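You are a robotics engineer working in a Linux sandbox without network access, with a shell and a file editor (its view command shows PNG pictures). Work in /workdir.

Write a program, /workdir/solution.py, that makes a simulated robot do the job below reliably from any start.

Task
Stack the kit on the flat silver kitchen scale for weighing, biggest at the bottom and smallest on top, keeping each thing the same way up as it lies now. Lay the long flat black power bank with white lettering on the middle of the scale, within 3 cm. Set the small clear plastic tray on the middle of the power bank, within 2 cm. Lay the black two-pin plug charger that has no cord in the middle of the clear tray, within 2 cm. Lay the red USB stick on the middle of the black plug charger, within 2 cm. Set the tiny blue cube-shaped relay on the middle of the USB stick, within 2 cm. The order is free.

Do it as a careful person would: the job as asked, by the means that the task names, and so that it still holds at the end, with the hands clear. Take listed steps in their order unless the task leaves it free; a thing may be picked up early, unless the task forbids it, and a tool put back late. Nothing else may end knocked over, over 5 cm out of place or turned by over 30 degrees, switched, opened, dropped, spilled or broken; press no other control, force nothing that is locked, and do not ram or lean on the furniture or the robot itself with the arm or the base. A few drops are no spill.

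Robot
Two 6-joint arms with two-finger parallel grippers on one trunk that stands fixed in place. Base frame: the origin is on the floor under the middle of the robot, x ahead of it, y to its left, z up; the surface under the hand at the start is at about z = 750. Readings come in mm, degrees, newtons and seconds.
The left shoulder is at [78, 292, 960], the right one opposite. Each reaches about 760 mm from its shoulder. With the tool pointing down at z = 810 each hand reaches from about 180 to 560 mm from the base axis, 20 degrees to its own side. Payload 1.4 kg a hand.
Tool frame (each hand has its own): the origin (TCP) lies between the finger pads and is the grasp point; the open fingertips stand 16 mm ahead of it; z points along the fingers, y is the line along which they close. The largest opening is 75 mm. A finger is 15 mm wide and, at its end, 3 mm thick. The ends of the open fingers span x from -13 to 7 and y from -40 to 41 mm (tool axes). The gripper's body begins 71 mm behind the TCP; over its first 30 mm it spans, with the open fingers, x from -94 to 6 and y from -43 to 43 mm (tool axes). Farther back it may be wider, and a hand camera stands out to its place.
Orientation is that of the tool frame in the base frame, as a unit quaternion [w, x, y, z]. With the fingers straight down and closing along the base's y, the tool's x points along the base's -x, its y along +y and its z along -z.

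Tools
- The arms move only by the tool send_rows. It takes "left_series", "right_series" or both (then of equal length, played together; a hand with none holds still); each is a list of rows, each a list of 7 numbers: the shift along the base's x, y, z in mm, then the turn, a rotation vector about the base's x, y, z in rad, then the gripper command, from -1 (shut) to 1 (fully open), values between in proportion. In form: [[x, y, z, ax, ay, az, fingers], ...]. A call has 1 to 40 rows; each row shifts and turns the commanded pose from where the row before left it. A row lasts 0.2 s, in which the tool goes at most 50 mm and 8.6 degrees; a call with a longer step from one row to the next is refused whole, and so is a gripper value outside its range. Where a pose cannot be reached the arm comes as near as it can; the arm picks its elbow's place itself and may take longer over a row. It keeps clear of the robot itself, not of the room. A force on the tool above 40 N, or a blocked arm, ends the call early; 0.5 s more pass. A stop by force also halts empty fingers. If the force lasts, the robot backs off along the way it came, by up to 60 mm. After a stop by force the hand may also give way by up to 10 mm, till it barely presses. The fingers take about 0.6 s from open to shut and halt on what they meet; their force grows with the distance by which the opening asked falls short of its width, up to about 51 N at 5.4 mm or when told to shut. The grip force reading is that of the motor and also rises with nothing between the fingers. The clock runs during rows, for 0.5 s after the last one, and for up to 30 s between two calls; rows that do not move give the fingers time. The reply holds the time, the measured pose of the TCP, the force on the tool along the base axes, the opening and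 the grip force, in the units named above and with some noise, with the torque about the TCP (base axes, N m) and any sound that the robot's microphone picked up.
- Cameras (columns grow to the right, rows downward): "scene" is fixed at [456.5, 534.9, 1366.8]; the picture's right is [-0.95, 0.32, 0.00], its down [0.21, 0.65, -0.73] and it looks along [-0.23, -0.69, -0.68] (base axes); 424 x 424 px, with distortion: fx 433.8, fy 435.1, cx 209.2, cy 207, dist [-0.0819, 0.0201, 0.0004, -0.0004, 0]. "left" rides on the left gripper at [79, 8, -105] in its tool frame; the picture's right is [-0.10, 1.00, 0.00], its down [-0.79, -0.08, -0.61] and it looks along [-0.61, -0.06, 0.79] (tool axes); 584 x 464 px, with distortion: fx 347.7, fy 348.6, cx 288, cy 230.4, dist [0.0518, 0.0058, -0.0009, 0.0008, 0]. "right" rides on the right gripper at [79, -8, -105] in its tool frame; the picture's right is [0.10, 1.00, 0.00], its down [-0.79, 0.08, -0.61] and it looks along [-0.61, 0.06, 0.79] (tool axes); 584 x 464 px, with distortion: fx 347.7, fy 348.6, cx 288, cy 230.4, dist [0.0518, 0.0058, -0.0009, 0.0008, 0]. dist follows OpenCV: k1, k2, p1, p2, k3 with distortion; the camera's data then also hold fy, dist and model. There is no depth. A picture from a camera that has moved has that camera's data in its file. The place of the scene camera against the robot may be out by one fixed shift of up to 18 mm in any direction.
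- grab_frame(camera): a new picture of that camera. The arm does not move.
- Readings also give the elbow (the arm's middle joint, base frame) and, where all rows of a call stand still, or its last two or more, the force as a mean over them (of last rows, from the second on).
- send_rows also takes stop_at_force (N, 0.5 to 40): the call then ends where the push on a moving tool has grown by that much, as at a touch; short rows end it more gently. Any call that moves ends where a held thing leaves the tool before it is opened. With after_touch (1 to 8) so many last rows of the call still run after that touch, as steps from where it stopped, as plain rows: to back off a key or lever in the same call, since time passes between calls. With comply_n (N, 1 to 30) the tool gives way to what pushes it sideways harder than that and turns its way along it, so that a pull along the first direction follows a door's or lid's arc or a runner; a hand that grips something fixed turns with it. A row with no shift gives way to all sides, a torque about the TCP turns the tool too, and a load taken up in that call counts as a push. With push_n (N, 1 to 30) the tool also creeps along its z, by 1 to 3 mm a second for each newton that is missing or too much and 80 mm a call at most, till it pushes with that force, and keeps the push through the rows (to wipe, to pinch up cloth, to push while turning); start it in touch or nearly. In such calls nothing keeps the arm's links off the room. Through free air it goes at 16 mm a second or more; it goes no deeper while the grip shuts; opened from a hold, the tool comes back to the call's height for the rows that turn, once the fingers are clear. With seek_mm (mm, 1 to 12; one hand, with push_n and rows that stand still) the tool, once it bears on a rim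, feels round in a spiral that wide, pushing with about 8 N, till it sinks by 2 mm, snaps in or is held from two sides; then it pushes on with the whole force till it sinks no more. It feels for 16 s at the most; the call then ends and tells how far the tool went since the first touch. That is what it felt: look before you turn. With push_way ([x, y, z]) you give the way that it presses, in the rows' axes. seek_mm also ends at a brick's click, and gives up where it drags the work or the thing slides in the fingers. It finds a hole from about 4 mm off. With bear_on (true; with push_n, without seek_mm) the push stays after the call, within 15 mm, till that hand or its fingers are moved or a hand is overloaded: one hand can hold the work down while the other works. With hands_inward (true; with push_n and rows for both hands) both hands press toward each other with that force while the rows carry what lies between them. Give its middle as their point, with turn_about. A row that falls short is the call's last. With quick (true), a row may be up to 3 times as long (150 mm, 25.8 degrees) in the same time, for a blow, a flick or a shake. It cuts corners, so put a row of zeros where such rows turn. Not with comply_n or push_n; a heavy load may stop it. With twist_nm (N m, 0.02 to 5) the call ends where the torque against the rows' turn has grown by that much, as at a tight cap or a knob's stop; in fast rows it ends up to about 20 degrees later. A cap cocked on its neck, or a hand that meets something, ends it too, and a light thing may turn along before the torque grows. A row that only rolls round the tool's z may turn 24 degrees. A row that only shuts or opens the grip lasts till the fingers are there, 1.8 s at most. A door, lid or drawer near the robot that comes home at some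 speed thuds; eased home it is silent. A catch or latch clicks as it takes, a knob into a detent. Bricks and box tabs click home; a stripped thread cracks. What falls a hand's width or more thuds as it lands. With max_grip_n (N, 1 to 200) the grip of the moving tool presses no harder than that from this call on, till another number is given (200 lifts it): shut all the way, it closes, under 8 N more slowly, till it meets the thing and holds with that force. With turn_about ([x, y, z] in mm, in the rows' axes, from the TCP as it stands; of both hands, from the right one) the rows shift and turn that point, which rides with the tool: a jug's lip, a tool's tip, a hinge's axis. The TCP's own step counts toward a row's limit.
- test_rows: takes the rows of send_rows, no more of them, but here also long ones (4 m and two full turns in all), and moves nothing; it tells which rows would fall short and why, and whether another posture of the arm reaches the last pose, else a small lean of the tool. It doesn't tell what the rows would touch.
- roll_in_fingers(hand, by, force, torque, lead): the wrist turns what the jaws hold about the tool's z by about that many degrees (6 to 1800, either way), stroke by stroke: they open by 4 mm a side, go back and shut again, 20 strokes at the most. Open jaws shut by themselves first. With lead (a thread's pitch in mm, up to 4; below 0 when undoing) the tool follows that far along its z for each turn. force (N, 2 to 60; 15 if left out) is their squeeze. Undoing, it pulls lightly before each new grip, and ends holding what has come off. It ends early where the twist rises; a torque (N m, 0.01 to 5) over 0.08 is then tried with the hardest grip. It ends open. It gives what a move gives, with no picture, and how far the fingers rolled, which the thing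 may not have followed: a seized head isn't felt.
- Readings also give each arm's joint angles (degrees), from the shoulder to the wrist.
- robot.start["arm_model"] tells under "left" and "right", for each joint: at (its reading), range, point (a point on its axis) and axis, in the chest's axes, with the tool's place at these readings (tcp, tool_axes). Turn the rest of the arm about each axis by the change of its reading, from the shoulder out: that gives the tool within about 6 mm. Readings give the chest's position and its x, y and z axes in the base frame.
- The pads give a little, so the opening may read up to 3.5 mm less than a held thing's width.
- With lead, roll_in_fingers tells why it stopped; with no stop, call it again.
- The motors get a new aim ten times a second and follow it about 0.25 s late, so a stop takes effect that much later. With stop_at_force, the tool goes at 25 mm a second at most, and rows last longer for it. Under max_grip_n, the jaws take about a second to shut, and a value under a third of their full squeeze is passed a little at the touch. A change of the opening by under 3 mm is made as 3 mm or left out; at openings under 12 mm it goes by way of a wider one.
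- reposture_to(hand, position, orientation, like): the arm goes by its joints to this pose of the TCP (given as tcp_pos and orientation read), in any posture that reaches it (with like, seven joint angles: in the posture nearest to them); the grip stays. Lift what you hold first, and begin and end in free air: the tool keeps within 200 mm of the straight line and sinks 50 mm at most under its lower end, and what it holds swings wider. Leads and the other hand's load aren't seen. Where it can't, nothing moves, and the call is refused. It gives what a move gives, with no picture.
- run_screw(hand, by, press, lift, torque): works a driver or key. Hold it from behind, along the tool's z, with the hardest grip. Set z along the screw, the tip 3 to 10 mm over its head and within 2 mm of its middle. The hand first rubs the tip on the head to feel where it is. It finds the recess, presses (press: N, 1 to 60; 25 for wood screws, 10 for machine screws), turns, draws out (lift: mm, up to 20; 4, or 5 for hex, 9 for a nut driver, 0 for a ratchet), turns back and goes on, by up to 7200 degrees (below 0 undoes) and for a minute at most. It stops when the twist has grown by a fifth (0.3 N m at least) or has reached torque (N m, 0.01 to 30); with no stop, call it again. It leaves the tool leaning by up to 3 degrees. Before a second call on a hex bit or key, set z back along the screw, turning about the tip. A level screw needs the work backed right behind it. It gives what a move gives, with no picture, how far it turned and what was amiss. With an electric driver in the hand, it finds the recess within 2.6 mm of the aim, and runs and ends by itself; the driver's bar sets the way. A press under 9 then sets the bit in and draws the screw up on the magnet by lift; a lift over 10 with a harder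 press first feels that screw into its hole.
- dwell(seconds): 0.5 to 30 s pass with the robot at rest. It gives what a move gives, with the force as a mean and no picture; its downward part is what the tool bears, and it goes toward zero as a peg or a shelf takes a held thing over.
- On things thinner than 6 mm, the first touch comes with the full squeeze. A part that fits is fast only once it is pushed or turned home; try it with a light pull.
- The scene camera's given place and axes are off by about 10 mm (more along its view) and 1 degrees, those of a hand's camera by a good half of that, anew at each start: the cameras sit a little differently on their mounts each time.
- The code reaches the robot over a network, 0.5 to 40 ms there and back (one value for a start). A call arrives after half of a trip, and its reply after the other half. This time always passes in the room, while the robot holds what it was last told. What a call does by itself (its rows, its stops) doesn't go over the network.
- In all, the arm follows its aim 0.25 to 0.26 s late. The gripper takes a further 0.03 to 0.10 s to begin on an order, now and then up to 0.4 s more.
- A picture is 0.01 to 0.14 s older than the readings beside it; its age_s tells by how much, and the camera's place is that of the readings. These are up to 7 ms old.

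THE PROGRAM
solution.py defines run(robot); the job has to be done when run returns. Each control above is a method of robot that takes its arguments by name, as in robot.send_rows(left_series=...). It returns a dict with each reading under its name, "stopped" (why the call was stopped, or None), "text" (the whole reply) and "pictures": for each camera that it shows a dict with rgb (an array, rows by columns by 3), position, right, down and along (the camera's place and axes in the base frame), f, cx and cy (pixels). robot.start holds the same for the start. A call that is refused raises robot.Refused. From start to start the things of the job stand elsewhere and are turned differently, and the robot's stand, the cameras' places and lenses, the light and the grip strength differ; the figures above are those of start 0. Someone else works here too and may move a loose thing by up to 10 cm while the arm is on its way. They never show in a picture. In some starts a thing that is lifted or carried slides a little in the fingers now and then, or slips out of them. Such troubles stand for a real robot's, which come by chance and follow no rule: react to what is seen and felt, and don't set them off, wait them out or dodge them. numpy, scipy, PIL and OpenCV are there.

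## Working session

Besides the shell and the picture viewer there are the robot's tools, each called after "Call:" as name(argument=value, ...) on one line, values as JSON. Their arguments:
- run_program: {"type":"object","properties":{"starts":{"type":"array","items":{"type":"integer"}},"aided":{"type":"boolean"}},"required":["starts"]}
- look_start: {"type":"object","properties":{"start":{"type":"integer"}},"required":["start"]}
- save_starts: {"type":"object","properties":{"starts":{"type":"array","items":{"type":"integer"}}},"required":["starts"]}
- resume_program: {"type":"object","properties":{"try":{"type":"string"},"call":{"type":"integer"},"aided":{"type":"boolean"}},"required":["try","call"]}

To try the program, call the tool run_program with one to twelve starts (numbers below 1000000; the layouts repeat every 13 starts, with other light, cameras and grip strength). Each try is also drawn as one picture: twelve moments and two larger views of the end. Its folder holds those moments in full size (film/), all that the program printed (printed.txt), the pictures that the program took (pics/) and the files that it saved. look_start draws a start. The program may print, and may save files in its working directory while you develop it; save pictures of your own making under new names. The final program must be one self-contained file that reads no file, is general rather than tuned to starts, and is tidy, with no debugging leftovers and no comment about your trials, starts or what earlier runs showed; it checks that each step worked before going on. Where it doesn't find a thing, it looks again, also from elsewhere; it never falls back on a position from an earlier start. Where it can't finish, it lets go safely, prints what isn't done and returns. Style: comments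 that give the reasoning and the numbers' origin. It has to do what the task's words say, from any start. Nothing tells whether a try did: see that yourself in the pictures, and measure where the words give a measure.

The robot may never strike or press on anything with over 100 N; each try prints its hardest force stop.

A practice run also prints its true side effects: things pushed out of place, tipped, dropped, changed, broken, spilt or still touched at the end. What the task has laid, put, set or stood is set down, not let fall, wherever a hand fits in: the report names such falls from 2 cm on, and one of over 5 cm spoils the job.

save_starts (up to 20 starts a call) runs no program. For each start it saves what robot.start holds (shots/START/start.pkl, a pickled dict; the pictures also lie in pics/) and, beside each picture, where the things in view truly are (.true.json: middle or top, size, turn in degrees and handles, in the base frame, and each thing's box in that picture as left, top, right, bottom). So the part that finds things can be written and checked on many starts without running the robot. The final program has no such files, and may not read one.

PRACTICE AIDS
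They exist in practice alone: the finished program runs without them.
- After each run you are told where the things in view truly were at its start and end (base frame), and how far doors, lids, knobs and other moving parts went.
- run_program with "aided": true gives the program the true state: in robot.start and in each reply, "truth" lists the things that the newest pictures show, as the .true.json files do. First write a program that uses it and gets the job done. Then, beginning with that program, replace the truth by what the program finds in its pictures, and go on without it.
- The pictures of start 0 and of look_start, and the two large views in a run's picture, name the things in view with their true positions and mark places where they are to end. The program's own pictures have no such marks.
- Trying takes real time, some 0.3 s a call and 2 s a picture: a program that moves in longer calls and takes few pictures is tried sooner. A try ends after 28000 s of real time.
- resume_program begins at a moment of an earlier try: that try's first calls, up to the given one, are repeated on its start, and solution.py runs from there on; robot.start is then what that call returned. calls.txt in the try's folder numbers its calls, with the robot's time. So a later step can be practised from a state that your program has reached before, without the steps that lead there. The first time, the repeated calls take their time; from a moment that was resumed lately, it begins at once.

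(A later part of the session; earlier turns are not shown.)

```bash
cd /workdir && cat src/30_view.py src/40_world.py
```

```text
# ---------------------------------------------------------------- one picture

def camera_pose(picture):
    T = pose(picture["position"])
    left, _, right = np.linalg.svd(np.array([picture["right"], picture["down"], picture["along"]]).T)
    T[:3, :3] = left @ right
    return T


def sample(image, pixels):
    """The image's values at pixels of any shape (..., 2); zero outside of it."""
    count = pixels.size // 2
    sheet = np.zeros((count // 256 + 1, 256, 2), np.float32)    # remap wants the pixels laid out as a picture
    sheet.reshape(-1, 2)[:count] = pixels.reshape(-1, 2)
    values = cv2.remap(image, sheet, None, cv2.INTER_LINEAR)
    return values.reshape(-1, *image.shape[2:])[:count].reshape(pixels.shape[:-1] + image.shape[2:])


class View:
    """A picture with its lens. Points are in the camera's axes."""

    def __init__(self, camera, picture, joints):
        self.camera, self.picture, self.joints = camera, picture, joints
        self.rgb = cv2.GaussianBlur(picture["rgb"].astype(np.float32), (0, 0), 0.7)
        # Differences of logarithms change little with the light and with the camera's colour cast.
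        red, green, blue = cv2.split(np.log(cv2.GaussianBlur(self.rgb, (0, 0), 0.8) + 4))
        self.tones = cv2.merge([green, red - green, blue - green])
        self.grain = 2.5 * np.median(np.abs(self.rgb - cv2.GaussianBlur(self.rgb, (0, 0), 1.2)))
        self.wood_tone = np.median(self.tones, axis=(0, 1))
        self.wood = np.zeros_like(green)                     # how much each pixel looks like the desk
        self.open = np.zeros(green.shape, np.uint8)          # 1 where the picture shows the room
        self.open[4:-4, 4:-4] = 1

    def learn_wood(self, desk):
        """Most of the given points on the desk are bare wood. Shadows darken it but keep its hue."""
        pixels = self.pixels(desk)
        seen = sample(self.tones, pixels)[self.shows(pixels)]
        if len(seen):
            self.wood_tone = np.median(seen, axis=0)
            off = (self.tones - self.wood_tone - (-0.15, 0.03, 0)) / (0.9, 0.2, 0.13)
            self.wood = np.exp(-0.25 * np.square(np.square(off).sum(-1))).astype(np.float32)

    def likeness(self, thing, inner, outer, slack=1.0):
        """How well (0 to 1) the colour at the inner pixels fits the thing, against the wood at the outer
        pixels or, with None, against the picture's wood as a whole."""
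        wood = self.wood_tone if outer is None else sample(self.tones, outer)
        off = (sample(self.tones, inner) - wood - thing.tone) / thing.tone_spread
        return np.exp(-0.5 * np.square(off / slack).sum(-1))

    def pixels(self, points):
        lens = self.picture
        depth = np.maximum(points[..., 2], 1)
        x, y = np.clip(points[..., 0] / depth, -3, 3), np.clip(points[..., 1] / depth, -3, 3)
        k1, k2, p1, p2, _ = lens["dist"]
        r2 = x * x + y * y
        radial = 1 + r2 * (k1 + r2 * k2)
        return np.stack([lens["f"] * (x * radial + 2 * p1 * x * y + p2 * (r2 + 2 * x * x)) + lens["cx"],
                         lens["fy"] * (y * radial + 2 * p2 * x * y + p1 * (r2 + 2 * y * y)) + lens["cy"]], -1)

    def shows(self, pixels):
        return sample(self.open, pixels) > 0

    def mask_gripper(self, tool, width):
        """Shut out the hand's own fingers and all that lies behind their roots."""
        shapes = [np.array([(8, -90, -50), (8, 90, -50), (-60, 90, -90), (-60, -90, -90)])]
        for side in (1, -1):
            edge = finger(width, side)
            heel = edge[5] + (0, 0, -25)
            shapes += [edge[1:5], np.array([edge[0], edge[1], edge[4], edge[5], heel])]
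        covered = np.zeros_like(self.open)
        for shape in shapes:
            cv2.fillConvexPoly(covered, cv2.convexHull(self.pixels(apply(tool, shape)).astype(np.int32)), 1)
        self.open[cv2.dilate(covered, np.ones((11, 11), np.uint8)) > 0] = 0

    def mask_balls(self, middles, radius):
        for middle, pixel in zip(middles, self.pixels(middles)):
            if middle[2] > radius:
                cv2.circle(self.open, pixel.astype(int).tolist(), int(self.picture["f"] * radius / middle[2]), 0, -1)

    def line(self, corners, count):
        """Points spaced evenly in the picture along a chain of corners: the points, their pixels,
        and the normals in the picture that point to the chain's left."""
        rays = np.c_[corners[:, :2], np.ones(len(corners))] / np.maximum(corners[:, 2:], 1)
        along = np.r_[0, np.cumsum(np.linalg.norm(np.diff(rays[:, :2], axis=0), axis=1))]
        ends = []
        for part in (0.5, 0.51):
            at = np.array([np.interp((np.arange(count) + part) / count * along[-1], along, r) for r in rays.T]).T
            ends.append(np.c_[at[:, :2], np.ones(count)] / at[:, 2:])
        pixels = self.pixels(ends[0])
        step = self.pixels(ends[1]) - pixels
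        step /= np.linalg.norm(step, axis=1, keepdims=True) + 1e-12
        return ends[0], pixels, step[:, ::-1] * (1, -1)

    def outline(self, body, count=None):
        """The same for the rim of a convex body, with the normals pointing outward."""
        flat = (body[:, :2] / np.maximum(body[:, 2:], 1)).astype(np.float32)
        ring = cv2.convexHull(flat, returnPoints=False)[:, 0]
        count = count or int(np.clip(cv2.arcLength(flat[ring], True) * self.picture["f"] / 5, 16, 160))
        return self.line(body[np.r_[ring, ring[0]]], count)

    def edge_profiles(self, pixels, normals, shade, reach):
        """Half-pixel steps along each normal, and at each the merit of an edge there (0.5 for a faint one,
        3 at the most) and its exact place. The given shade counts most, but gloss can turn it round."""
        steps = np.arange(-math.ceil(reach) - 1, math.ceil(reach) + 1.1, 0.5)
        spots = pixels[:, None] + normals[:, None] * steps[:, None]
        across = normals[:, None, ::-1] * (1, -1)
        profile = sum(sample(self.rgb, spots + across * k) for k in (-2, -0.7, 0.7, 2)) / 4
        fall = profile[:, :-2] - profile[:, 2:]
        size = np.linalg.norm(fall, axis=2)
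        fall = 0.6 * size if shade is None else np.maximum(fall @ np.array(shade, np.float32), 0.3 * size)
        before, top, after = fall[:, :-2], fall[:, 1:-1], fall[:, 2:]
        peak = (top >= before) & (top > after) & self.shows(spots[:, 2:-2])
        strength = np.minimum(peak * top / np.hypot(0.02 * (profile[:, 2:-2].mean(2) + 20), self.grain), 9)
        places = steps[2:-2] + 0.25 * np.clip((before - after) / np.minimum(before - 2 * top + after, -1e-6), -1, 1)
        return steps[2:-2], strength ** 3.5 / (strength ** 3 + 1), places

    def edges(self, pixels, normals, shade, reach):
        """For each pixel, how far along its normal the best edge within reach lies, and how sure (0 to 1) it is."""
        steps, merit, places = self.edge_profiles(pixels, normals, shade, reach)
        best = np.arange(len(pixels)), (merit * np.exp(-0.5 * (steps / reach) ** 2)).argmax(1)
        return places[best], np.minimum(merit[best], 1)


def pixel_slopes(view, points, origin):
    """How the points' pixels move (n x 2 x 6) as their body is nudged about its origin."""
    moves = [np.cross(np.radians(axis), points - origin) for axis in np.eye(3)] + list(np.eye(3))
    return np.stack([(view.pixels(points + 0.01 * move) - view.pixels(points)) / 0.01 for move in moves], -1)


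def behind(points, T, thing):
    """Which points (camera axes) are hidden by a thing that has the pose T in the camera."""
    back = inverse(T)
    eye, ray = back[:3, 3], apply(back, points) - back[:3, 3] + 1e-9
    low, high = (thing.low - (1, 1, -1) - eye) / ray, (thing.high + (1, 1, 0.5) - eye) / ray
    enter, leave = np.minimum(low, high).max(1), np.maximum(low, high).min(1)
    return (enter < leave) & (enter < 1) & (leave > 0)


# ---------------------------------------------------------------- what is known of the room

# What may be wrong in an arm's readings, as (expected values, standard deviations). Poses are a turn in
# degrees and a shift. The sizes come from fitting this model to pictures of things at known places.
ARM_ERRORS = {
    "foot": ([0, -0.7, 0, 0, 0, 0], [0.6, 0.7, 0.6, 15, 15, 15]),
    "joints": ([0] * 6, [0.5, 0.7, 0.7, 3, 3, 3]),
    "sag": ([0, 1.5, 0.4, 8, 7.5, 0], [0.01, 0.8, 0.8, 3, 3, 3]),     # degrees per metre of the hand's lever
    "mount": ([0] * 6, [0.4, 0.4, 0.4, 6, 6, 6]),
    "rest": ([0] * 6, [0.12, 0.12, 0.12, 0.6, 0.6, 0.6]),      # unexplained; changes as the arm moves
}
SCENE_ERRORS = ([0] * 6, [1, 1, 1, 12, 12, 12])
MATCH = 0.5    # the share of an outline that has to lie on edges for the thing to count as seen there


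def point_weight(pixels):
    """Errors along one outline hang together, so it counts as 25 points at the most."""
    return min(1, 5 / math.sqrt(len(pixels)))


class World:
    """A Kalman filter over the errors of the arms and cameras and the poses of the things."""

    def __init__(self, start, arms):
        self.arms, self.things = arms, make_things()
        self.fallen = set()     # names of the things that have fallen and not been seen upright since
        self.scene = camera_pose(start["pictures"]["scene"])
        self.mounts = {h: inverse(read_pose(start, h)) @ camera_pose(start["pictures"][h]) for h in HANDS}
        self.last_looked = {h: arms[h].joints for h in HANDS}
        priors = {(h, part): prior for h in HANDS for part, prior in ARM_ERRORS.items()}
        priors["scene"] = SCENE_ERRORS
        priors.update({thing: ([0] * 6, [1] * 6) for thing in self.things})
        self.slot = {key: slice(6 * i, 6 * i + 6) for i, key in enumerate(priors)}
        self.slot.update({thing.twin: self.slot[thing] for thing in self.things if thing.twin})
        self.state = np.concatenate([mean for mean, _ in priors.values()]).astype(float)
        self.cov = np.diag(np.concatenate([spread for _, spread in priors.values()]) ** 2.0)
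        # However wrong the joints are, the fingertips lie within some millimetres of their reading.
        for hand in HANDS:
            joints = joints_for(hand, shifted(hand_turn(0), (380, ARM_FOOT[hand][1] * 0.7, 850)))
            (T,), (slopes,) = self.linearised(lambda x: [self.tool(hand, x, joints)], self.state)
            miss = (link_poses(hand, joints)[-1] - T)[:3, 3]
            self.state, self.cov = self.corrected(self.state, slopes[3:] / 8, miss / 8)

    # -- poses, for the best estimate or for another state x

    def tool(self, hand, x=None, joints=None):
        """Where the tool truly is when the joints read so (as they do now, if left out)."""
        x = self.state if x is None else x
        joints = self.arms[hand].joints if joints is None else joints
        foot, offsets, sag, _, rest = (x[self.slot[hand, part]] for part in ARM_ERRORS)
        T = link_poses(hand, joints + offsets + sag * hand_levers(hand, tuple(joints)))[-1]
        base = pose(ARM_FOOT[hand])
        return nudged(nudged(base, foot) @ inverse(base) @ T, rest)

    def joints_to_read(self, hand, T):
        """What the joints have to read for the tool to be truly at T."""
        foot, offsets, sag, _, rest = (self.state[self.slot[hand, part]] for part in ARM_ERRORS)
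        base = pose(ARM_FOOT[hand])
        joints = joints_for(hand, base @ inverse(nudged(base, foot)) @ nudged(T, -rest)) - offsets
        return joints - sag * hand_levers(hand, tuple(joints))

    def mount(self, hand, x):
        return nudged(self.mounts[hand], x[self.slot[hand, "mount"]])

    def camera(self, view, x=None):
        x = self.state if x is None else x
        if view.camera == "scene":
            return nudged(self.scene, x[self.slot["scene"]])
        return self.tool(view.camera, x, view.joints) @ self.mount(view.camera, x)

    def frame(self, carrier, x=None):
        """The pose of a thing, of a hand's tool, or (None) of the room."""
        x = self.state if x is None else x
        if carrier is None:
            return np.eye(4)
        if carrier in HANDS:
            return self.tool(carrier, x)
        return self.frame(carrier.parent, x) @ carrier.anchor @ nudged(np.eye(4), x[self.slot[carrier]])

    def bounds(self, thing):
        """The pose and size of the box round the whole thing, with its pins or plug."""
        length, width, height = thing.size
        return self.frame(thing) @ thing.along(0.5), (length + thing.prong_length, width, height)

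    @property
    def known(self):
        return [thing for thing in self.things if thing.anchor is not None]

    def is_loaded(self, thing):
        return any(other.parent is thing for other in self.things)

    # -- the filter

    def linearised(self, poses_for, x):
        """Some poses at the state x, and for each how it changes with the state (6 x n)."""
        poses = poses_for(x)
        slopes = [[difference(A, B) / 0.02 for A, B in zip(poses, poses_for(x + step))]
                  for step in np.eye(len(x)) * 0.02]
        return poses, np.transpose(slopes, (1, 2, 0))

    def corrected(self, x, slopes, misses):
        """State and covariance after measurements of unit variance that were linearised at x."""
        information = slopes.T @ slopes
        cov = np.linalg.solve(np.eye(len(x)) + self.cov @ information, self.cov)
        cov = (cov + cov.T) / 2
        return self.state + cov @ slopes.T @ (misses + slopes @ (x - self.state)), cov

    def loosen(self, key, spread, keep=1.0):
        """Keep that share of a part of the state and add fresh doubt to it."""
        slot = self.slot[key]
        self.state[slot] *= keep
        self.cov[slot] *= keep
        self.cov[:, slot] *= keep
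        self.cov[slot, slot] += np.diag(np.square(spread))

    def put(self, thing, parent, T, spread):
        """Forget where the thing was: it is at T, carried by the parent."""
        thing.parent, thing.anchor = parent, inverse(self.frame(parent)) @ T
        self.loosen(thing, spread, keep=0.0)

    def lose(self, thing, fallen=False):
        """Where the thing is, and what lay on it, is no longer known."""
        if fallen and thing.lettered:
            self.fallen.add(thing.name)
        for above in self.known:
            if above.parent is thing:
                self.lose(above)
        thing.last, thing.parent, thing.anchor = self.frame(thing), None, None

    def spotted(self, thing, support, T, view):
        """A search found the thing at T. That holds against the camera, wherever this truly is."""
        self.put(thing, support, T, (0.05, 0.05, 10, 50, 50, 0.05))
        (seen,), (slopes,) = self.linearised(
            lambda x: [inverse(self.camera(view, x)) @ self.frame(thing, x)], self.state)
        across = slopes[3:5] - np.outer(seen[:2, 3] / seen[2, 3], slopes[5])
        self.state, self.cov = self.corrected(self.state, across / 2.5, np.zeros(2))

    # -- pictures

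    def view(self, camera, picture):
        """Make a picture that was just taken ready for use."""
        view = View(camera, picture, self.arms[camera].joints if camera in HANDS else None)
< truncated lines 281-290 >
... mm thick, and a hand with its camera is 200 mm wide.
            for hand in HANDS:
                *links, tool = (inverse(self.camera(view)) @ T for T in link_poses(hand, self.arms[hand].joints))
                view.mask_balls(np.linspace([T[:3, 3] for T in links[:4]], [T[:3, 3] for T in links[1:5]], 8).reshape(-1, 3), 45)
                view.mask_balls(apply(tool, [(-55, 0, -75), (-45, 0, -150), (10, 0, -70), (80, 0, -110), (0, 0, -25)]), 50)
        strip = np.mgrid[390:570:6, -560:400:6, DESK:DESK + 1].reshape(3, -1).T
        view.learn_wood(apply(inverse(self.camera(view)), strip))
        return view

    def knows_mount(self, hand):
        return np.diag(self.cov)[self.slot[hand, "mount"]].sum() < 20

    def fit_fingers(self, view):
        """The fingers are fixed to the tool, so their outline tells how the camera sits on it."""
        hand = view.camera

        def outline(tool):
            lines = []
            for side in (1, -1):
                edge = apply(tool, finger(self.arms[hand].width, side))
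                for i, first, last, count in ((0, 0.25, 0.97, 16), (1, 0.08, 0.92, 10), (2, 0.2, 0.8, 2),
                                              (3, 0.2, 0.85, 5), (4, 0.02, 0.6, 22)):
                    ends = np.array([edge[i] + (edge[i + 1] - edge[i]) * part for part in (first, last)])
                    lines.append(view.line(ends[::-side], count))
            return [np.concatenate(part) for part in zip(*lines)]

        x, slot = self.state.copy(), self.slot[hand, "mount"]
        if not self.knows_mount(hand):
            points, _, normals = outline(inverse(self.mount(hand, x)))
            shifts = np.mgrid[-18:19:1.5, -18:19:1.5, -21:22:3].reshape(3, -1).T
            pixels = view.pixels(points - shifts[:, None])
            red = cv2.GaussianBlur(view.tones[..., 0] + view.tones[..., 1], (0, 0), 1)
            score = np.tanh(3 * (sample(red, pixels + 3 * normals) - sample(red, pixels - 3 * normals)))
            best = shifts[(score * view.shows(pixels)).mean(1).argmax()]
            x[slot][3:] += self.mount(hand, x)[:3, :3] @ best
        for reach in (6, 4, 2, 2):
            (tool,), (slopes,) = self.linearised(lambda x: [inverse(self.mount(hand, x))], x)
            points, pixels, normals = outline(tool)
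            offsets, sure = view.edges(pixels, normals, (-1, -0.3, 0), reach)
            rows = np.einsum("nij,ni->nj", pixel_slopes(view, points, tool[:3, 3]), normals) @ slopes
            weights = 0.7 * (sure > 0.9) / np.hypot(1, offsets / (reach / 4))
            x, cov = self.corrected(x, rows * weights[:, None], offsets * weights)
        share = np.mean((np.abs(offsets) < 1) & (sure > 0.9))
        if share > 0.7:
            self.state, self.cov = x, cov
        return share

    def _outlines(self, view, things, x):
        """For each thing, the part of its outline that the picture should show: pixels, normals,
        the pixels' slopes against the state, and the share of the whole outline."""
        def in_camera(x):
            back = inverse(self.camera(view, x))
            return [back @ self.frame(thing, x) for thing in self.known]

        poses, slopes = (dict(zip(self.known, part)) for part in self.linearised(in_camera, x))
        found = {}
        for thing in things:
            body = apply(poses[thing], thing.body)
            if body[:, 2].min() < 20:
                continue
            points, pixels, normals = view.outline(body)
            seen = view.shows(pixels)
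            for other in self.known:
                if other is not thing and not other.clear and other is not thing.parent:
                    seen &= ~behind(points, poses[other], other)
            if seen.sum() >= 8:
                moves = pixel_slopes(view, points[seen], poses[thing][:3, 3]) @ slopes[thing]
                found[thing] = pixels[seen], normals[seen], moves, seen.mean()
        return found

    def _rough_match(self, view, things):
        """A state that brings the outlines near their places: the best on a grid along the three
        directions in which the doubt of the state moves them the most."""
        outlines = self._outlines(view, [thing for thing in things if thing.parent is None], self.state)
        if not outlines:
            return self.state
        root = np.linalg.cholesky(self.cov + 1e-9 * np.eye(len(self.cov)))
        moves = np.concatenate([m.reshape(-1, len(root)) / math.sqrt(len(m) * len(outlines))
                                for _, _, m, _ in outlines.values()]) @ root
        _, spreads, ways = np.linalg.svd(moves, full_matrices=False)
        halves = np.minimum(spreads[:3] * 3.5 / 3, (24, 24, 12)).astype(int)     # steps of some 3 pixels
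        grid = np.array(list(itertools.product(*[np.linspace(-3.5, 3.5, 2 * n + 1) * (n > 0) for n in halves])))
        changes = root @ ways[:3].T
        score = -0.015 * np.square(grid).sum(1)
        for thing, (pixels, normals, moves, share) in outlines.items():
            few = slice(None, None, max(1, len(pixels) // 24))
            spots = pixels[few] + np.einsum("nik,gk->gni", moves[few] @ changes, grid)
            inner, outer = spots - 3 * normals[few], spots + 4 * normals[few]
            score += share * (view.likeness(thing, inner, outer) * view.shows(inner) * view.shows(outer)).mean(1)
        return self.state + changes @ grid[score.argmax()]

    def _edge_match(self, view, things, x):
        """Draw many states from the doubt, pull the outlines of each onto the nearest edges and keep the
        best. A single pull would often end on a wrong edge, of which clear and glossy things have many."""
        outlines = self._outlines(view, things, x)
        if not outlines:
            return x
        root = np.linalg.cholesky(self.cov + 1e-9 * np.eye(len(x)))
        slopes = np.concatenate([np.einsum("nij,ni->nj", moves, normals) for _, normals, moves, _ in outlines.values()]) @ root
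        weights = np.concatenate([np.full(len(pixels), point_weight(pixels)) for pixels, *_ in outlines.values()])
        ways = np.linalg.svd(slopes * weights[:, None], full_matrices=False)[2][:14]
        slopes, start = slopes @ ways.T, ways @ np.linalg.solve(root, x - self.state)
        reach = min(4 + 3 * np.linalg.norm(slopes, axis=1).max(), 45)
        profiles = [view.edge_profiles(pixels, normals, thing.shade, reach) for thing, (pixels, normals, *_) in outlines.items()]
        steps, merit = profiles[0][0], np.concatenate([profile[1] for profile in profiles])

        def at(table, states):
            index = np.clip(np.rint(2 * ((states - start) @ slopes.T - steps[0])), 0, len(steps) - 1)
            return table[np.arange(len(table)), index.astype(int)]

        draws = np.random.default_rng(0).normal(size=(600, len(start))) * np.linspace(0, 1.3, 600)[:, None]
        states = draws + start * (np.arange(600) % 2)[:, None]
        for blur, keep in ((3, 150), (1.8, 50), (1, 1)):
            kernel = np.exp(-0.5 * ((steps[:, None] - steps) / blur) ** 2)
            nearness = merit @ kernel + 0.15
            pull = merit @ (kernel * (steps[:, None] - steps)) / nearness
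            gain = weights ** 2 / blur ** 2
            inverse_stiffness = inverse(slopes.T * gain @ slopes + np.eye(len(start)))
            for _ in range(4):
                states = states + (at(pull, states) * gain @ slopes - states) @ inverse_stiffness
            scores = np.log(at(nearness, states)) @ weights ** 2 - np.square(states).sum(1)
            states = states[np.argsort(-scores)[:keep]]
        return x + root @ ways.T @ (states[0] - start)

    def _fine_match(self, view, things, x):
        """Bring the outlines onto the edges. Returns the state, its covariance and, for each thing, the
        share of its outline in view and the share of that which lies on an edge."""
        x, cov, shares = self._edge_match(view, things, x), self.cov, {}
        for reach in (3, 2, 2):
            rows, misses, shares = [], [], {}
            for thing, (pixels, normals, moves, seen) in self._outlines(view, things, x).items():
                offsets, sure = view.edges(pixels, normals, thing.shade, reach)
                weights = point_weight(pixels) * sure / np.hypot(0.7, offsets / (reach / 2.5))
                rows.append(np.einsum("nij,ni->nj", moves, normals) * weights[:, None])
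                misses.append(offsets * weights)
                shares[thing] = seen, np.mean(sure * np.exp(-0.5 * (offsets / 1.2) ** 2))
            if rows:
                x, cov = self.corrected(x, np.concatenate(rows), np.concatenate(misses))
        return x, cov, shares

    def fit(self, view, things=None):
        """Fit the things' outlines to the picture and learn from those that match. Returns the shares
        of all that the picture should show."""
        things, report = self.known if things is None else things, {}
        while things:
            x, cov, shares = self._fine_match(view, things, self._rough_match(view, things))
            report.update(shares)
            if all(matched >= MATCH for _, matched in shares.values()):
                self.state, self.cov = x, cov
                for thing in shares:
                    self._vote_on_prongs(view, thing)
                break
            things = sorted(shares, key=lambda thing: shares[thing][1])[1:]
        return report

    def allow_for_move(self, view, thing, spread):
        """Add that much doubt to the thing's pose, if its outline then matches clearly better."""
        def share():
            return self._fine_match(view, [thing], self.state)[2].get(thing, (0, 1))[1]

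        still, cov = share(), self.cov.copy()
        self.loosen(thing, spread)
        if still < 0.9 and share() > max(still + 0.08, MATCH + 0.1):
            return True
        self.cov = cov
        return False

    def _try_find(self, find):
        """Put the thing where a search found it and fit it to the find's pictures. Returns the share of its
        outline that lies on edges. A search can't tell the yaw of a nearly square thing, so several are tried."""
        thing, T, (view, *others) = find.thing, find.pose, find.views
        if thing not in self.things:
            self.things[self.things.index(thing.twin)] = thing
        elif thing.anchor is not None and self.frame(thing)[:2, 0] @ T[:2, 0] < 0:
            T = T @ pose(turn=(0, 0, 180))      # so that what it carries keeps its side
        before, trials = self._saved(), []
        for yaw in range(0, 180, 30) if thing.size[0] < 1.25 * thing.size[1] else [0]:
            self._restore(before)
            self.spotted(thing, find.support, T @ pose(turn=(0, 0, yaw)), view)
            self.state, self.cov, shares = self._fine_match(view, [thing], self.state)
            trials.append((shares.get(thing, (1e-3, 0)), self._saved()))
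        first, best = max(trials, key=lambda trial: trial[0][1])
        self._restore(best)
        later = [self._fine_match(view, [thing], self.state)[2].get(thing, (0, 0)) for view in others]
        seen, matched = zip(first, *later)
        return np.average(matched, weights=seen)

    def adopt(self, finds, least):
        """Take over the find with the highest merit, if that is above the least. The merit joins colour and
        outline, since either alone is as good on the keyboard as on a true thing in bad light."""
        before, best, after = self._saved(), None, None
        for find in sorted(finds, key=lambda find: -find.score):
            # Clutter has edges everywhere. The outlines of the tray, and of what lies on the stack, are fainter.
            chance = 0.4 if find.thing.clear or find.support else 0.55
            if find.score * (1 - chance) > least:
                merit = find.score * (self._try_find(find) - chance)
                if merit > least:
                    least, best, after = merit, find, self._saved()
                self._restore(before)
        if best:
            self._restore(after)
            best.thing.prong_votes = 0.0
            best.thing.readings.clear()
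            self._vote_on_prongs(best.views[0], best.thing)
            for view in best.views[1:]:
                self.fit(view, [best.thing])
        return bool(best)

    def _saved(self):
        return self.state.copy(), self.cov.copy(), [(thing, thing.parent, thing.anchor) for thing in self.things]

    def _restore(self, saved):
        self.state, self.cov = saved[0].copy(), saved[1].copy()
        for i, (thing, parent, anchor) in enumerate(saved[2]):
            self.things[i], thing.parent, thing.anchor = thing, parent, anchor

    def read_lettering(self, view, thing):
        """Rate the faces that the picture shows well by the white strokes, up to 5 mm wide, in their middles.
        Off the desk only the top counts, since the tray's rim may glint in front of a side."""
        T = inverse(self.camera(view)) @ self.frame(thing)
        scale, white = view.picture["f"] / T[2, 3], view.rgb.min(2)
        strokes = cv2.morphologyEx(white, cv2.MORPH_TOPHAT, np.ones((2 * int(2.5 * scale) + 3,) * 2))
        patch = np.mgrid[-0.55:0.55:25j, -0.55:0.55:25j, 1:2].reshape(3, -1).T
        for face in ("top", *SIDES) if thing.parent is None else ("top",):
            turn = np.eye(4) if face == "top" else pose(turn=(0, 0, face)) @ pose(turn=(0, -90, 0))
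            points = apply(T, (thing.high + thing.low + apply(turn, patch) * (thing.high - thing.low)) / 2)
            pixels, ray = view.pixels(points), points.mean(0) / np.linalg.norm(points.mean(0))
            # It takes half a pixel to the millimetre for the strokes to show.
            if -ray @ (T @ turn)[:3, 2] * scale > 0.5 and view.shows(pixels).all():
                grain = np.hypot(view.grain, 0.03 * (np.median(sample(white, pixels)) + 20))
                thing.readings[face].append(np.percentile(sample(strokes, pixels), 95) / grain)

    def _vote_on_prongs(self, view, thing):
        """At the end that has the pins or the plug, their lines differ from what lies on both sides."""
        if not thing.prongs or (thing.parent is not None and abs(thing.prong_votes) > 0.5):
            return
        T = inverse(self.camera(view)) @ self.frame(thing)
        lengths = thing.size[0] / 2 + thing.prong_length * np.linspace(0.3, 0.85, 6)
        pixels = view.pixels(apply(T, [[[(end * x, y, z) for y in (middle, *sides)]
                                        for x in lengths for middle, z, *sides in thing.prongs] for end in (1, -1)]))
        tones = sample(view.tones, pixels) * (1, 3, 3)
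        ridge = ((tones[:, :, 0] - tones[:, :, 1]) * (tones[:, :, 0] - tones[:, :, 2])).sum(-1)
        # Bare wood has no ridges at all, so an end that is hidden counts as a faint one.
        plus, minus = np.where(view.shows(pixels).all(2), np.sqrt(np.clip(ridge, 0, 0.25)), 0.12).mean(1)
        thing.prong_votes += (plus - minus) * 200 / T[2, 3]
```

```bash
cd /workdir && cat src/45_find.py src/50_arm.py
```

```text
# ---------------------------------------------------------------- searching the pictures
# A guess is a row (x, y, yaw). Points on the desk are complex numbers x + iy here, so that a
# product turns them.

WORK_AREA = ((250, -620), (750, 560))
DESK_SPOTS = np.arange(230, 750, 5)[:, None] + 1j * np.arange(-620, 560, 5)


def spots_of(guesses, points):
    """Points given in a thing's plane, for each guess."""
    turn = np.exp(1j * np.radians(guesses[:, 2:]))
    return (guesses[:, :1] + 1j * guesses[:, 1:2] + turn * np.asarray(points)).astype(np.complex64)


def pixels_of(view, camera, spots, height):
    points = np.stack([spots.real, spots.imag, DESK + height + 0 * spots.real], -1).astype(np.float32)
    return view.pixels(apply(inverse(camera).astype(np.float32), points))


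def best_guesses(score, guesses, steps, keep=150):
    """Beam search: three times halve the steps round the best guesses. score(guesses, step) rates them."""
    around = np.mgrid[-1:2, -1:2, -1:2].reshape(3, -1).T
    for level in range(4):
        if level:
            steps = steps / 2
            guesses = (guesses[:, None] + around * steps).reshape(-1, 3)
        scores = np.concatenate([score(guesses[i:i + 20000], steps[0]) for i in range(0, len(guesses), 20000)])
        order = np.argsort(-scores)[:20000]
        order = order[np.sort(np.unique(np.round(guesses[order] / steps / 2), axis=0, return_index=True)[1])[:keep]]
        guesses = guesses[order]
    return guesses, scores[order]


def body_scores(view, camera, thing, floor, guesses, step=0.0):
    """How much (0 to 1) the picture looks like the thing's body at each guess; nan if it isn't in view.
    floor is the height over the desk of what it lies on."""
    half, count = thing.high[:2], 2 if step > 3.9 else 5
    sides = np.repeat([1, 1j, -1, -1j], count)
    rim = sides * (1 + 1j * np.tile(np.linspace(-1, 1, 2 * count + 1)[1::2] * 0.85, 4))
    rim = rim.real * half[0] + 1j * rim.imag * half[1]
    pixel = np.linalg.norm(camera[:3, 3] - (*guesses[0, :2], DESK)) / view.picture["f"]
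    gap = max(0.8 * step, np.clip(2.3 * pixel, 2.5, half[1] * 0.6))
    inner, outer = spots_of(guesses, rim - gap * sides), spots_of(guesses, rim + 1.5 * gap * sides)
    # The outline runs along the foot of the sides that face the camera and along the top of the others.
    facing = ((complex(*camera[:2, 3]) - inner) * np.conj(outer - inner)).real > 0
    height = floor + np.where(facing, thing.low[2] + 0.4 * thing.shape[-1], thing.high[2] - 0.4 * thing.shape[-1])
    # Near the desk's front edge, what lies beyond the side toward the robot may be the dark floor.
    brink = (outer.real < 380) & ((inner - outer).real > 0.8 * np.abs(inner - outer))
    inner, outer = pixels_of(view, camera, inner, height), pixels_of(view, camera, outer, height)
    core = pixels_of(view, camera, spots_of(guesses, 0.55 * rim), floor + (thing.low[2] + thing.high[2]) / 2)
    seen = view.shows(inner) & view.shows(outer)
    change = sample(view.tones, inner) - sample(view.tones, outer)
    if floor:
        # Beside it is glossy steel or black plastic, so any change of colour may be its edge.
        ends = np.tanh(np.linalg.norm(change * (1, 3, 3), axis=-1) / (0.12 if thing.clear else 0.4))
        scores = ends * (0.5 if thing.clear else view.likeness(thing, inner, None, 1.7) * view.likeness(thing, core, None, 1.7))
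    else:
        way = np.divide(thing.tone, np.square(thing.tone_spread))
        ends = np.clip(change @ way / (0.7 * way @ thing.tone), 0, 1)
        scores = (view.likeness(thing, inner, outer) * (0.4 + 0.6 * view.likeness(thing, core, outer, 1.5))
                  * (0.3 + 0.7 * sample(view.wood, outer)))
        brink &= sample(view.wood, outer) < 0.3
        ends[brink], scores[brink] = 0.8, 0.5 * view.likeness(thing, inner[brink], None, 1.5)
    # The colour has to end on all four sides; that tells the USB stick from a red handle, for one.
    weakest = np.where(seen, ends, 0.5).reshape(-1, 4, count).mean(2).min(1)
    return np.where(seen.mean(1) > 0.55, np.where(seen, scores, 0.15).mean(1) * (0.5 + 0.5 * weakest), np.nan)


def outside_by(spots, T, size):
    """How far the spots lie outside the footprint of a box at the pose T."""
    own = (spots - complex(*T[:2, 3])) * np.exp(-1j * math.radians(yaw_of(T)))
    return np.hypot(np.maximum(np.abs(own.real) - size[0] / 2, 0), np.maximum(np.abs(own.imag) - size[1] / 2, 0))


def covered(world, spots, support, but, margin):
    """Which spots of a support lie under a known thing, or within the margin of one."""
    taken = np.zeros(spots.shape, bool)
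    for thing in world.known:
        if thing.parent is support and thing is not but:
            taken |= outside_by(spots, *world.bounds(thing)) <= margin
    return taken


@dataclass
class Find:
    thing: Thing
    score: float        # by colour: the mean over the pictures that show the place
    pose: np.ndarray
    support: Thing      # None for the desk
    views: list         # up to three pictures that show it, the best first


def search(world, thing, support, views, area=WORK_AREA):
    """The thing's likeliest places on the support by all these pictures: up to four finds, the best first."""
    length, width, _ = thing.size
    step = np.clip(width / 5, 4, 12 if support is None else 5)
    turns = math.ceil(math.pi * length / 2.6 / step)       # so that the ends move little more than a step
    places = np.mgrid[area[0][0]:area[1][0]:step, area[0][1]:area[1][1]:step].reshape(2, -1).T
    places = places[~covered(world, places @ (1, 1j), support, thing, width / 4)]
    floor = 0.0
    if support:
        floor = world.frame(support)[2, 3] + support.deck - DESK
        places = places[outside_by(places @ (1, 1j), *world.bounds(support)) < 4]
    cameras, found = [world.camera(view) for view in views], []
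    for view, camera in zip(views, cameras) if len(places) else ():
        pixels = pixels_of(view, camera, places @ (1, 1j), floor + (thing.low[2] + thing.high[2]) / 2)
        seen = view.shows(pixels)
        if seen.any():
            # Only the places whose colour is most like the thing's are worth trying at every yaw.
            likely = places[seen][np.argsort(-view.likeness(thing, pixels[seen], None, 5))[:3000]]
            guesses = np.c_[np.repeat(likely, turns, 0), np.tile(np.arange(turns) * 180 / turns, len(likely))]
            found.append(best_guesses(lambda g, s: np.nan_to_num(body_scores(view, camera, thing, floor, g, s)),
                                      guesses, np.array([step, step, 180 / turns]))[0])
    if not found:
        return []
    guesses, finds, apart = np.concatenate(found), [], width / 4 if support else width
    scores = np.array([body_scores(view, camera, thing, floor, guesses) for view, camera in zip(views, cameras)])
    for best in np.argsort(-np.nansum(scores - 0.12, axis=0))[:600]:
        (x, y, yaw), own = guesses[best], scores[:, best]
        if len(finds) < 4 and np.isfinite(own).any() and all(math.dist((x, y), f.pose[:2, 3]) > apart for f in finds):
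            nearness = np.nan_to_num(own / [math.dist(c[:2, 3], (x, y)) + c[2, 3] - DESK for c in cameras])
            showing = [views[i] for i in np.argsort(-nearness)[:3] if nearness[i] >= 0.2 * nearness.max()]
            finds.append(Find(thing, np.nanmean(own), level_pose(x, y, DESK + floor, yaw), support, showing))
    return finds


def find_tall_box(world, views):
    """The pose of the clear box. It shows only as a thin dark line with wood on both sides, where its
    floor meets the inside of its walls."""
    grid = np.mgrid[250:700, 150:700]
    spots = grid[0] + 1j * grid[1]
    lines = np.zeros((2, *spots.shape), np.float32)     # those that cross x, and those that cross y
    for view in views:
        pixels = pixels_of(view, world.camera(view), spots, 3.0)
        light, wood = sample(view.tones[..., 0], pixels), np.minimum(2 * sample(view.wood * view.open, pixels), 1)
        for axis in (0, 1):
            smooth = cv2.GaussianBlur(light, (0, 0), sigmaX=(4, 0.5)[axis], sigmaY=(0.5, 4)[axis])
            dark = np.maximum(np.minimum(np.roll(smooth, 5, axis), np.roll(smooth, -5, axis)) - smooth, 0)
            lines[axis] += cv2.GaussianBlur(np.tanh(dark / 0.1) * np.roll(wood, 12, axis) * np.roll(wood, -12, axis), (0, 0), 2)
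    x, y = TALL_BOX[0] / 2 - 4, TALL_BOX[1] / 2 - 6

    def score(guesses, _):
        ends = ((-x - (y - 8) * 1j, -x - 20j), (8 - x - y * 1j, x - 8 - y * 1j))
        at = [spots_of(guesses, np.linspace(*end, 20)) - spots[0, 0] for end in ends]
        front, side = (sample(line, np.stack([a.imag, a.real], -1)).mean(1) for line, a in zip(lines, at))
        return side * (front + 0.5 * side) * (1 - 0.01 * guesses[:, 2] ** 2)

    guesses, _ = best_guesses(score, np.mgrid[330:570:3., 335:635:3, -6:7:2].reshape(3, -1).T, np.array([3, 3, 2.0]))
    return level_pose(*guesses[0, :2], DESK, guesses[0, 2])


def cluttered_spots(world, views):
    """The spots that are not bare desk, by the pictures' vote; what lies under the kit counts as bare."""
    spots = DESK_SPOTS.ravel()
    points = np.c_[spots.real, spots.imag, np.full(len(spots), DESK)]
    votes, voters = np.zeros(len(spots)), np.zeros(len(spots))
    for view in views:
        back = inverse(world.camera(view))
        pixels = view.pixels(apply(back, points))
        seen = view.shows(pixels)
        for thing in world.known:
            seen &= ~behind(apply(back, points), back @ world.frame(thing), thing)
        votes += seen * (sample(view.wood, pixels) > 0.55)
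        voters += seen
    taken = (votes <= 0.6 * voters) & ~covered(world, spots, None, world.things[0], 8)
    # Single spots are glints or the shadows of the kit.
    taken = cv2.morphologyEx(taken.reshape(DESK_SPOTS.shape).astype(np.uint8), cv2.MORPH_OPEN, np.ones((3, 3)))
    return spots[taken.ravel() > 0]


# ---------------------------------------------------------------- moving an arm

FULL_OPEN = 75.0
# How far friction leaves each joint behind its command, degrees (measured).
FRICTION = np.array([0.18, 0.66, 0.34, 0.22, 0.30, 0.27])
# In a pose's error, one degree weighs as much as 0.8 mm.
ERROR_WEIGHTS = np.array([0.8, 0.8, 0.8, 1, 1, 1])


class Arm:
    """Drives one arm by its read joint angles and makes up for the friction in them."""

    def __init__(self, robot, hand):
        self.robot, self.hand = robot, hand
        self.reply = robot.start
        self.opening = FULL_OPEN
        self.command = read_pose(self.reply, hand)
        self.droop = np.zeros(6)    # what each joint needs on top of its friction, learnt on the way

    @property
    def joints(self):
        return joints_for(self.hand, read_pose(self.reply, self.hand))

    @property
    def width(self):
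        return self.reply[self.hand + "_grip_width"]

    def _send(self, commands, still, **options):
        """Send joint commands as rows, then some rows at rest."""
        grip, rows, reached = 2 * self.opening / FULL_OPEN - 1, [], [self.command]
        for joints in commands:
            step = difference(reached[-1], link_poses(self.hand, joints)[-1])
            parts = 1 + int(max(np.linalg.norm(step[:3]) / 8, np.linalg.norm(step[3:]) / 48))     # a row's limits
            # The robot keeps a tenth of a mm of each shift; rounding here keeps that from adding up.
            step = np.r_[(step[:3] / parts).round(2), (step[3:] / parts).round(1)]
            for _ in range(parts):
                reached.append(nudged(reached[-1], step))
                rows.append([*step[3:], *np.radians(step[:3]), grip])
        rows = np.array(rows + [[0] * 6 + [grip]] * still, float).tolist()
        for first in range(0, len(rows), 40):
            try:
                self.reply = self.robot.send_rows(**{self.hand + "_series": rows[first:first + 40]}, **options)
            except self.robot.Refused as refusal:
                raise Trouble(f"the {self.hand} arm refused a move: {refusal}") from refusal
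            self.command = reached[min(first + 40, len(reached) - 1)]
            why = self.reply["stopped"] or ("out of reach" in self.reply["text"] and "out of reach")
            if why:
                self.command = read_pose(self.reply, self.hand)
                raise Trouble(f"the {self.hand} arm stopped: {why}")

    def _lead_through(self, wanted, boldness=1.0):
        """Command each joint ahead of where it is wanted, by its friction on the side to which it goes."""
        commands, way = [], np.zeros(6)
        for before, joints in zip(wanted, wanted[1:]):
            way = np.clip(way + (joints - before) / 0.15, -1, 1)
            commands.append(joints + self.droop + boldness * FRICTION * way)
        self._send(commands, 1)
        # The limit keeps a blocked arm from pressing with more than some 10 N.
        self.droop = np.clip(self.droop + 0.5 * boldness * (wanted[-1] - self.joints), -1, 1)

    def follow(self, path, speed):
        """Go through these joint angles, easing in and out, at no more than speed mm a row."""
        path = np.array([self.joints, *path])
        poses = [link_poses(self.hand, q)[-1] for q in path]
        # Near a straight elbow the wrist truly swings out, unseen by the readings, if this measure of
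        # the stretch changes by more than 2 a row (measured with the hand's camera).
        stretches = np.abs(np.diff(1000 / np.maximum(path[:, 2] - 13.8, 10)))
        # One degree of turn counts as 5 mm, so that 35 mm a row stay under the 8.6 degrees allowed.
        legs = [max(np.linalg.norm((B - A)[:3, 3]), 5 * np.linalg.norm(turn_between(A, B)), stretch * speed / 1.3, 1e-3)
                for A, B, stretch in zip(poses, poses[1:], stretches)]
        along = np.r_[0, np.cumsum(legs)]
        count = max(2, math.ceil(along[-1] / speed) + 2)
        pace = np.minimum(np.minimum(np.arange(count) + 1, count - np.arange(count)) / 3, 1)
        stations = np.r_[0, np.cumsum(pace)] / pace.sum() * along[-1]
        wanted = np.array([np.interp(stations, along, path[:, j]) for j in range(6)]).T
        self._lead_through(wanted)
        # Friction alone leaves it within 10 mm and 1 degree.
        miss = difference(read_pose(self.reply, self.hand), poses[-1])
        if np.linalg.norm(miss[3:]) > 25 or np.linalg.norm(miss[:3]) > 4:
            self.droop = np.zeros(6)
            self._lead_through(wanted[:-9:-1])
            raise Trouble(f"the {self.hand} arm met something on its way")

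    def settle(self, goal, tolerance, tries=8):
        """Inch the joints toward the goal till the tool is within the tolerance. Returns the error that is left."""
        wanted = link_poses(self.hand, goal)[-1]
        slopes = np.array([difference(wanted, link_poses(self.hand, goal + step)[-1]) * ERROR_WEIGHTS
                           for step in np.eye(6)]).T
        boldness, before = 1.0, np.zeros(6)
        for left in range(tries, -1, -1):
            miss = difference(read_pose(self.reply, self.hand), wanted) * ERROR_WEIGHTS
            if np.linalg.norm(miss) < tolerance or not left:
                return np.linalg.norm(miss)
            # An overshoot shows that the friction is less than thought.
            boldness *= 0.6 if miss @ before < -0.3 * before @ before else min(1.15, 1 / boldness)
            before = miss
            # Damping leaves out the joint moves that cancel each other; each one adds its own scatter.
            step = slopes.T @ np.linalg.solve(slopes @ slopes.T + np.eye(6), miss)
            self._lead_through(np.linspace(self.joints, self.joints + 0.8 * step, 3), boldness)

    def set_opening(self, opening, force=200):
        self.opening = float(np.clip(opening, 0, FULL_OPEN))
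        self._send([], 3, max_grip_n=force)
```

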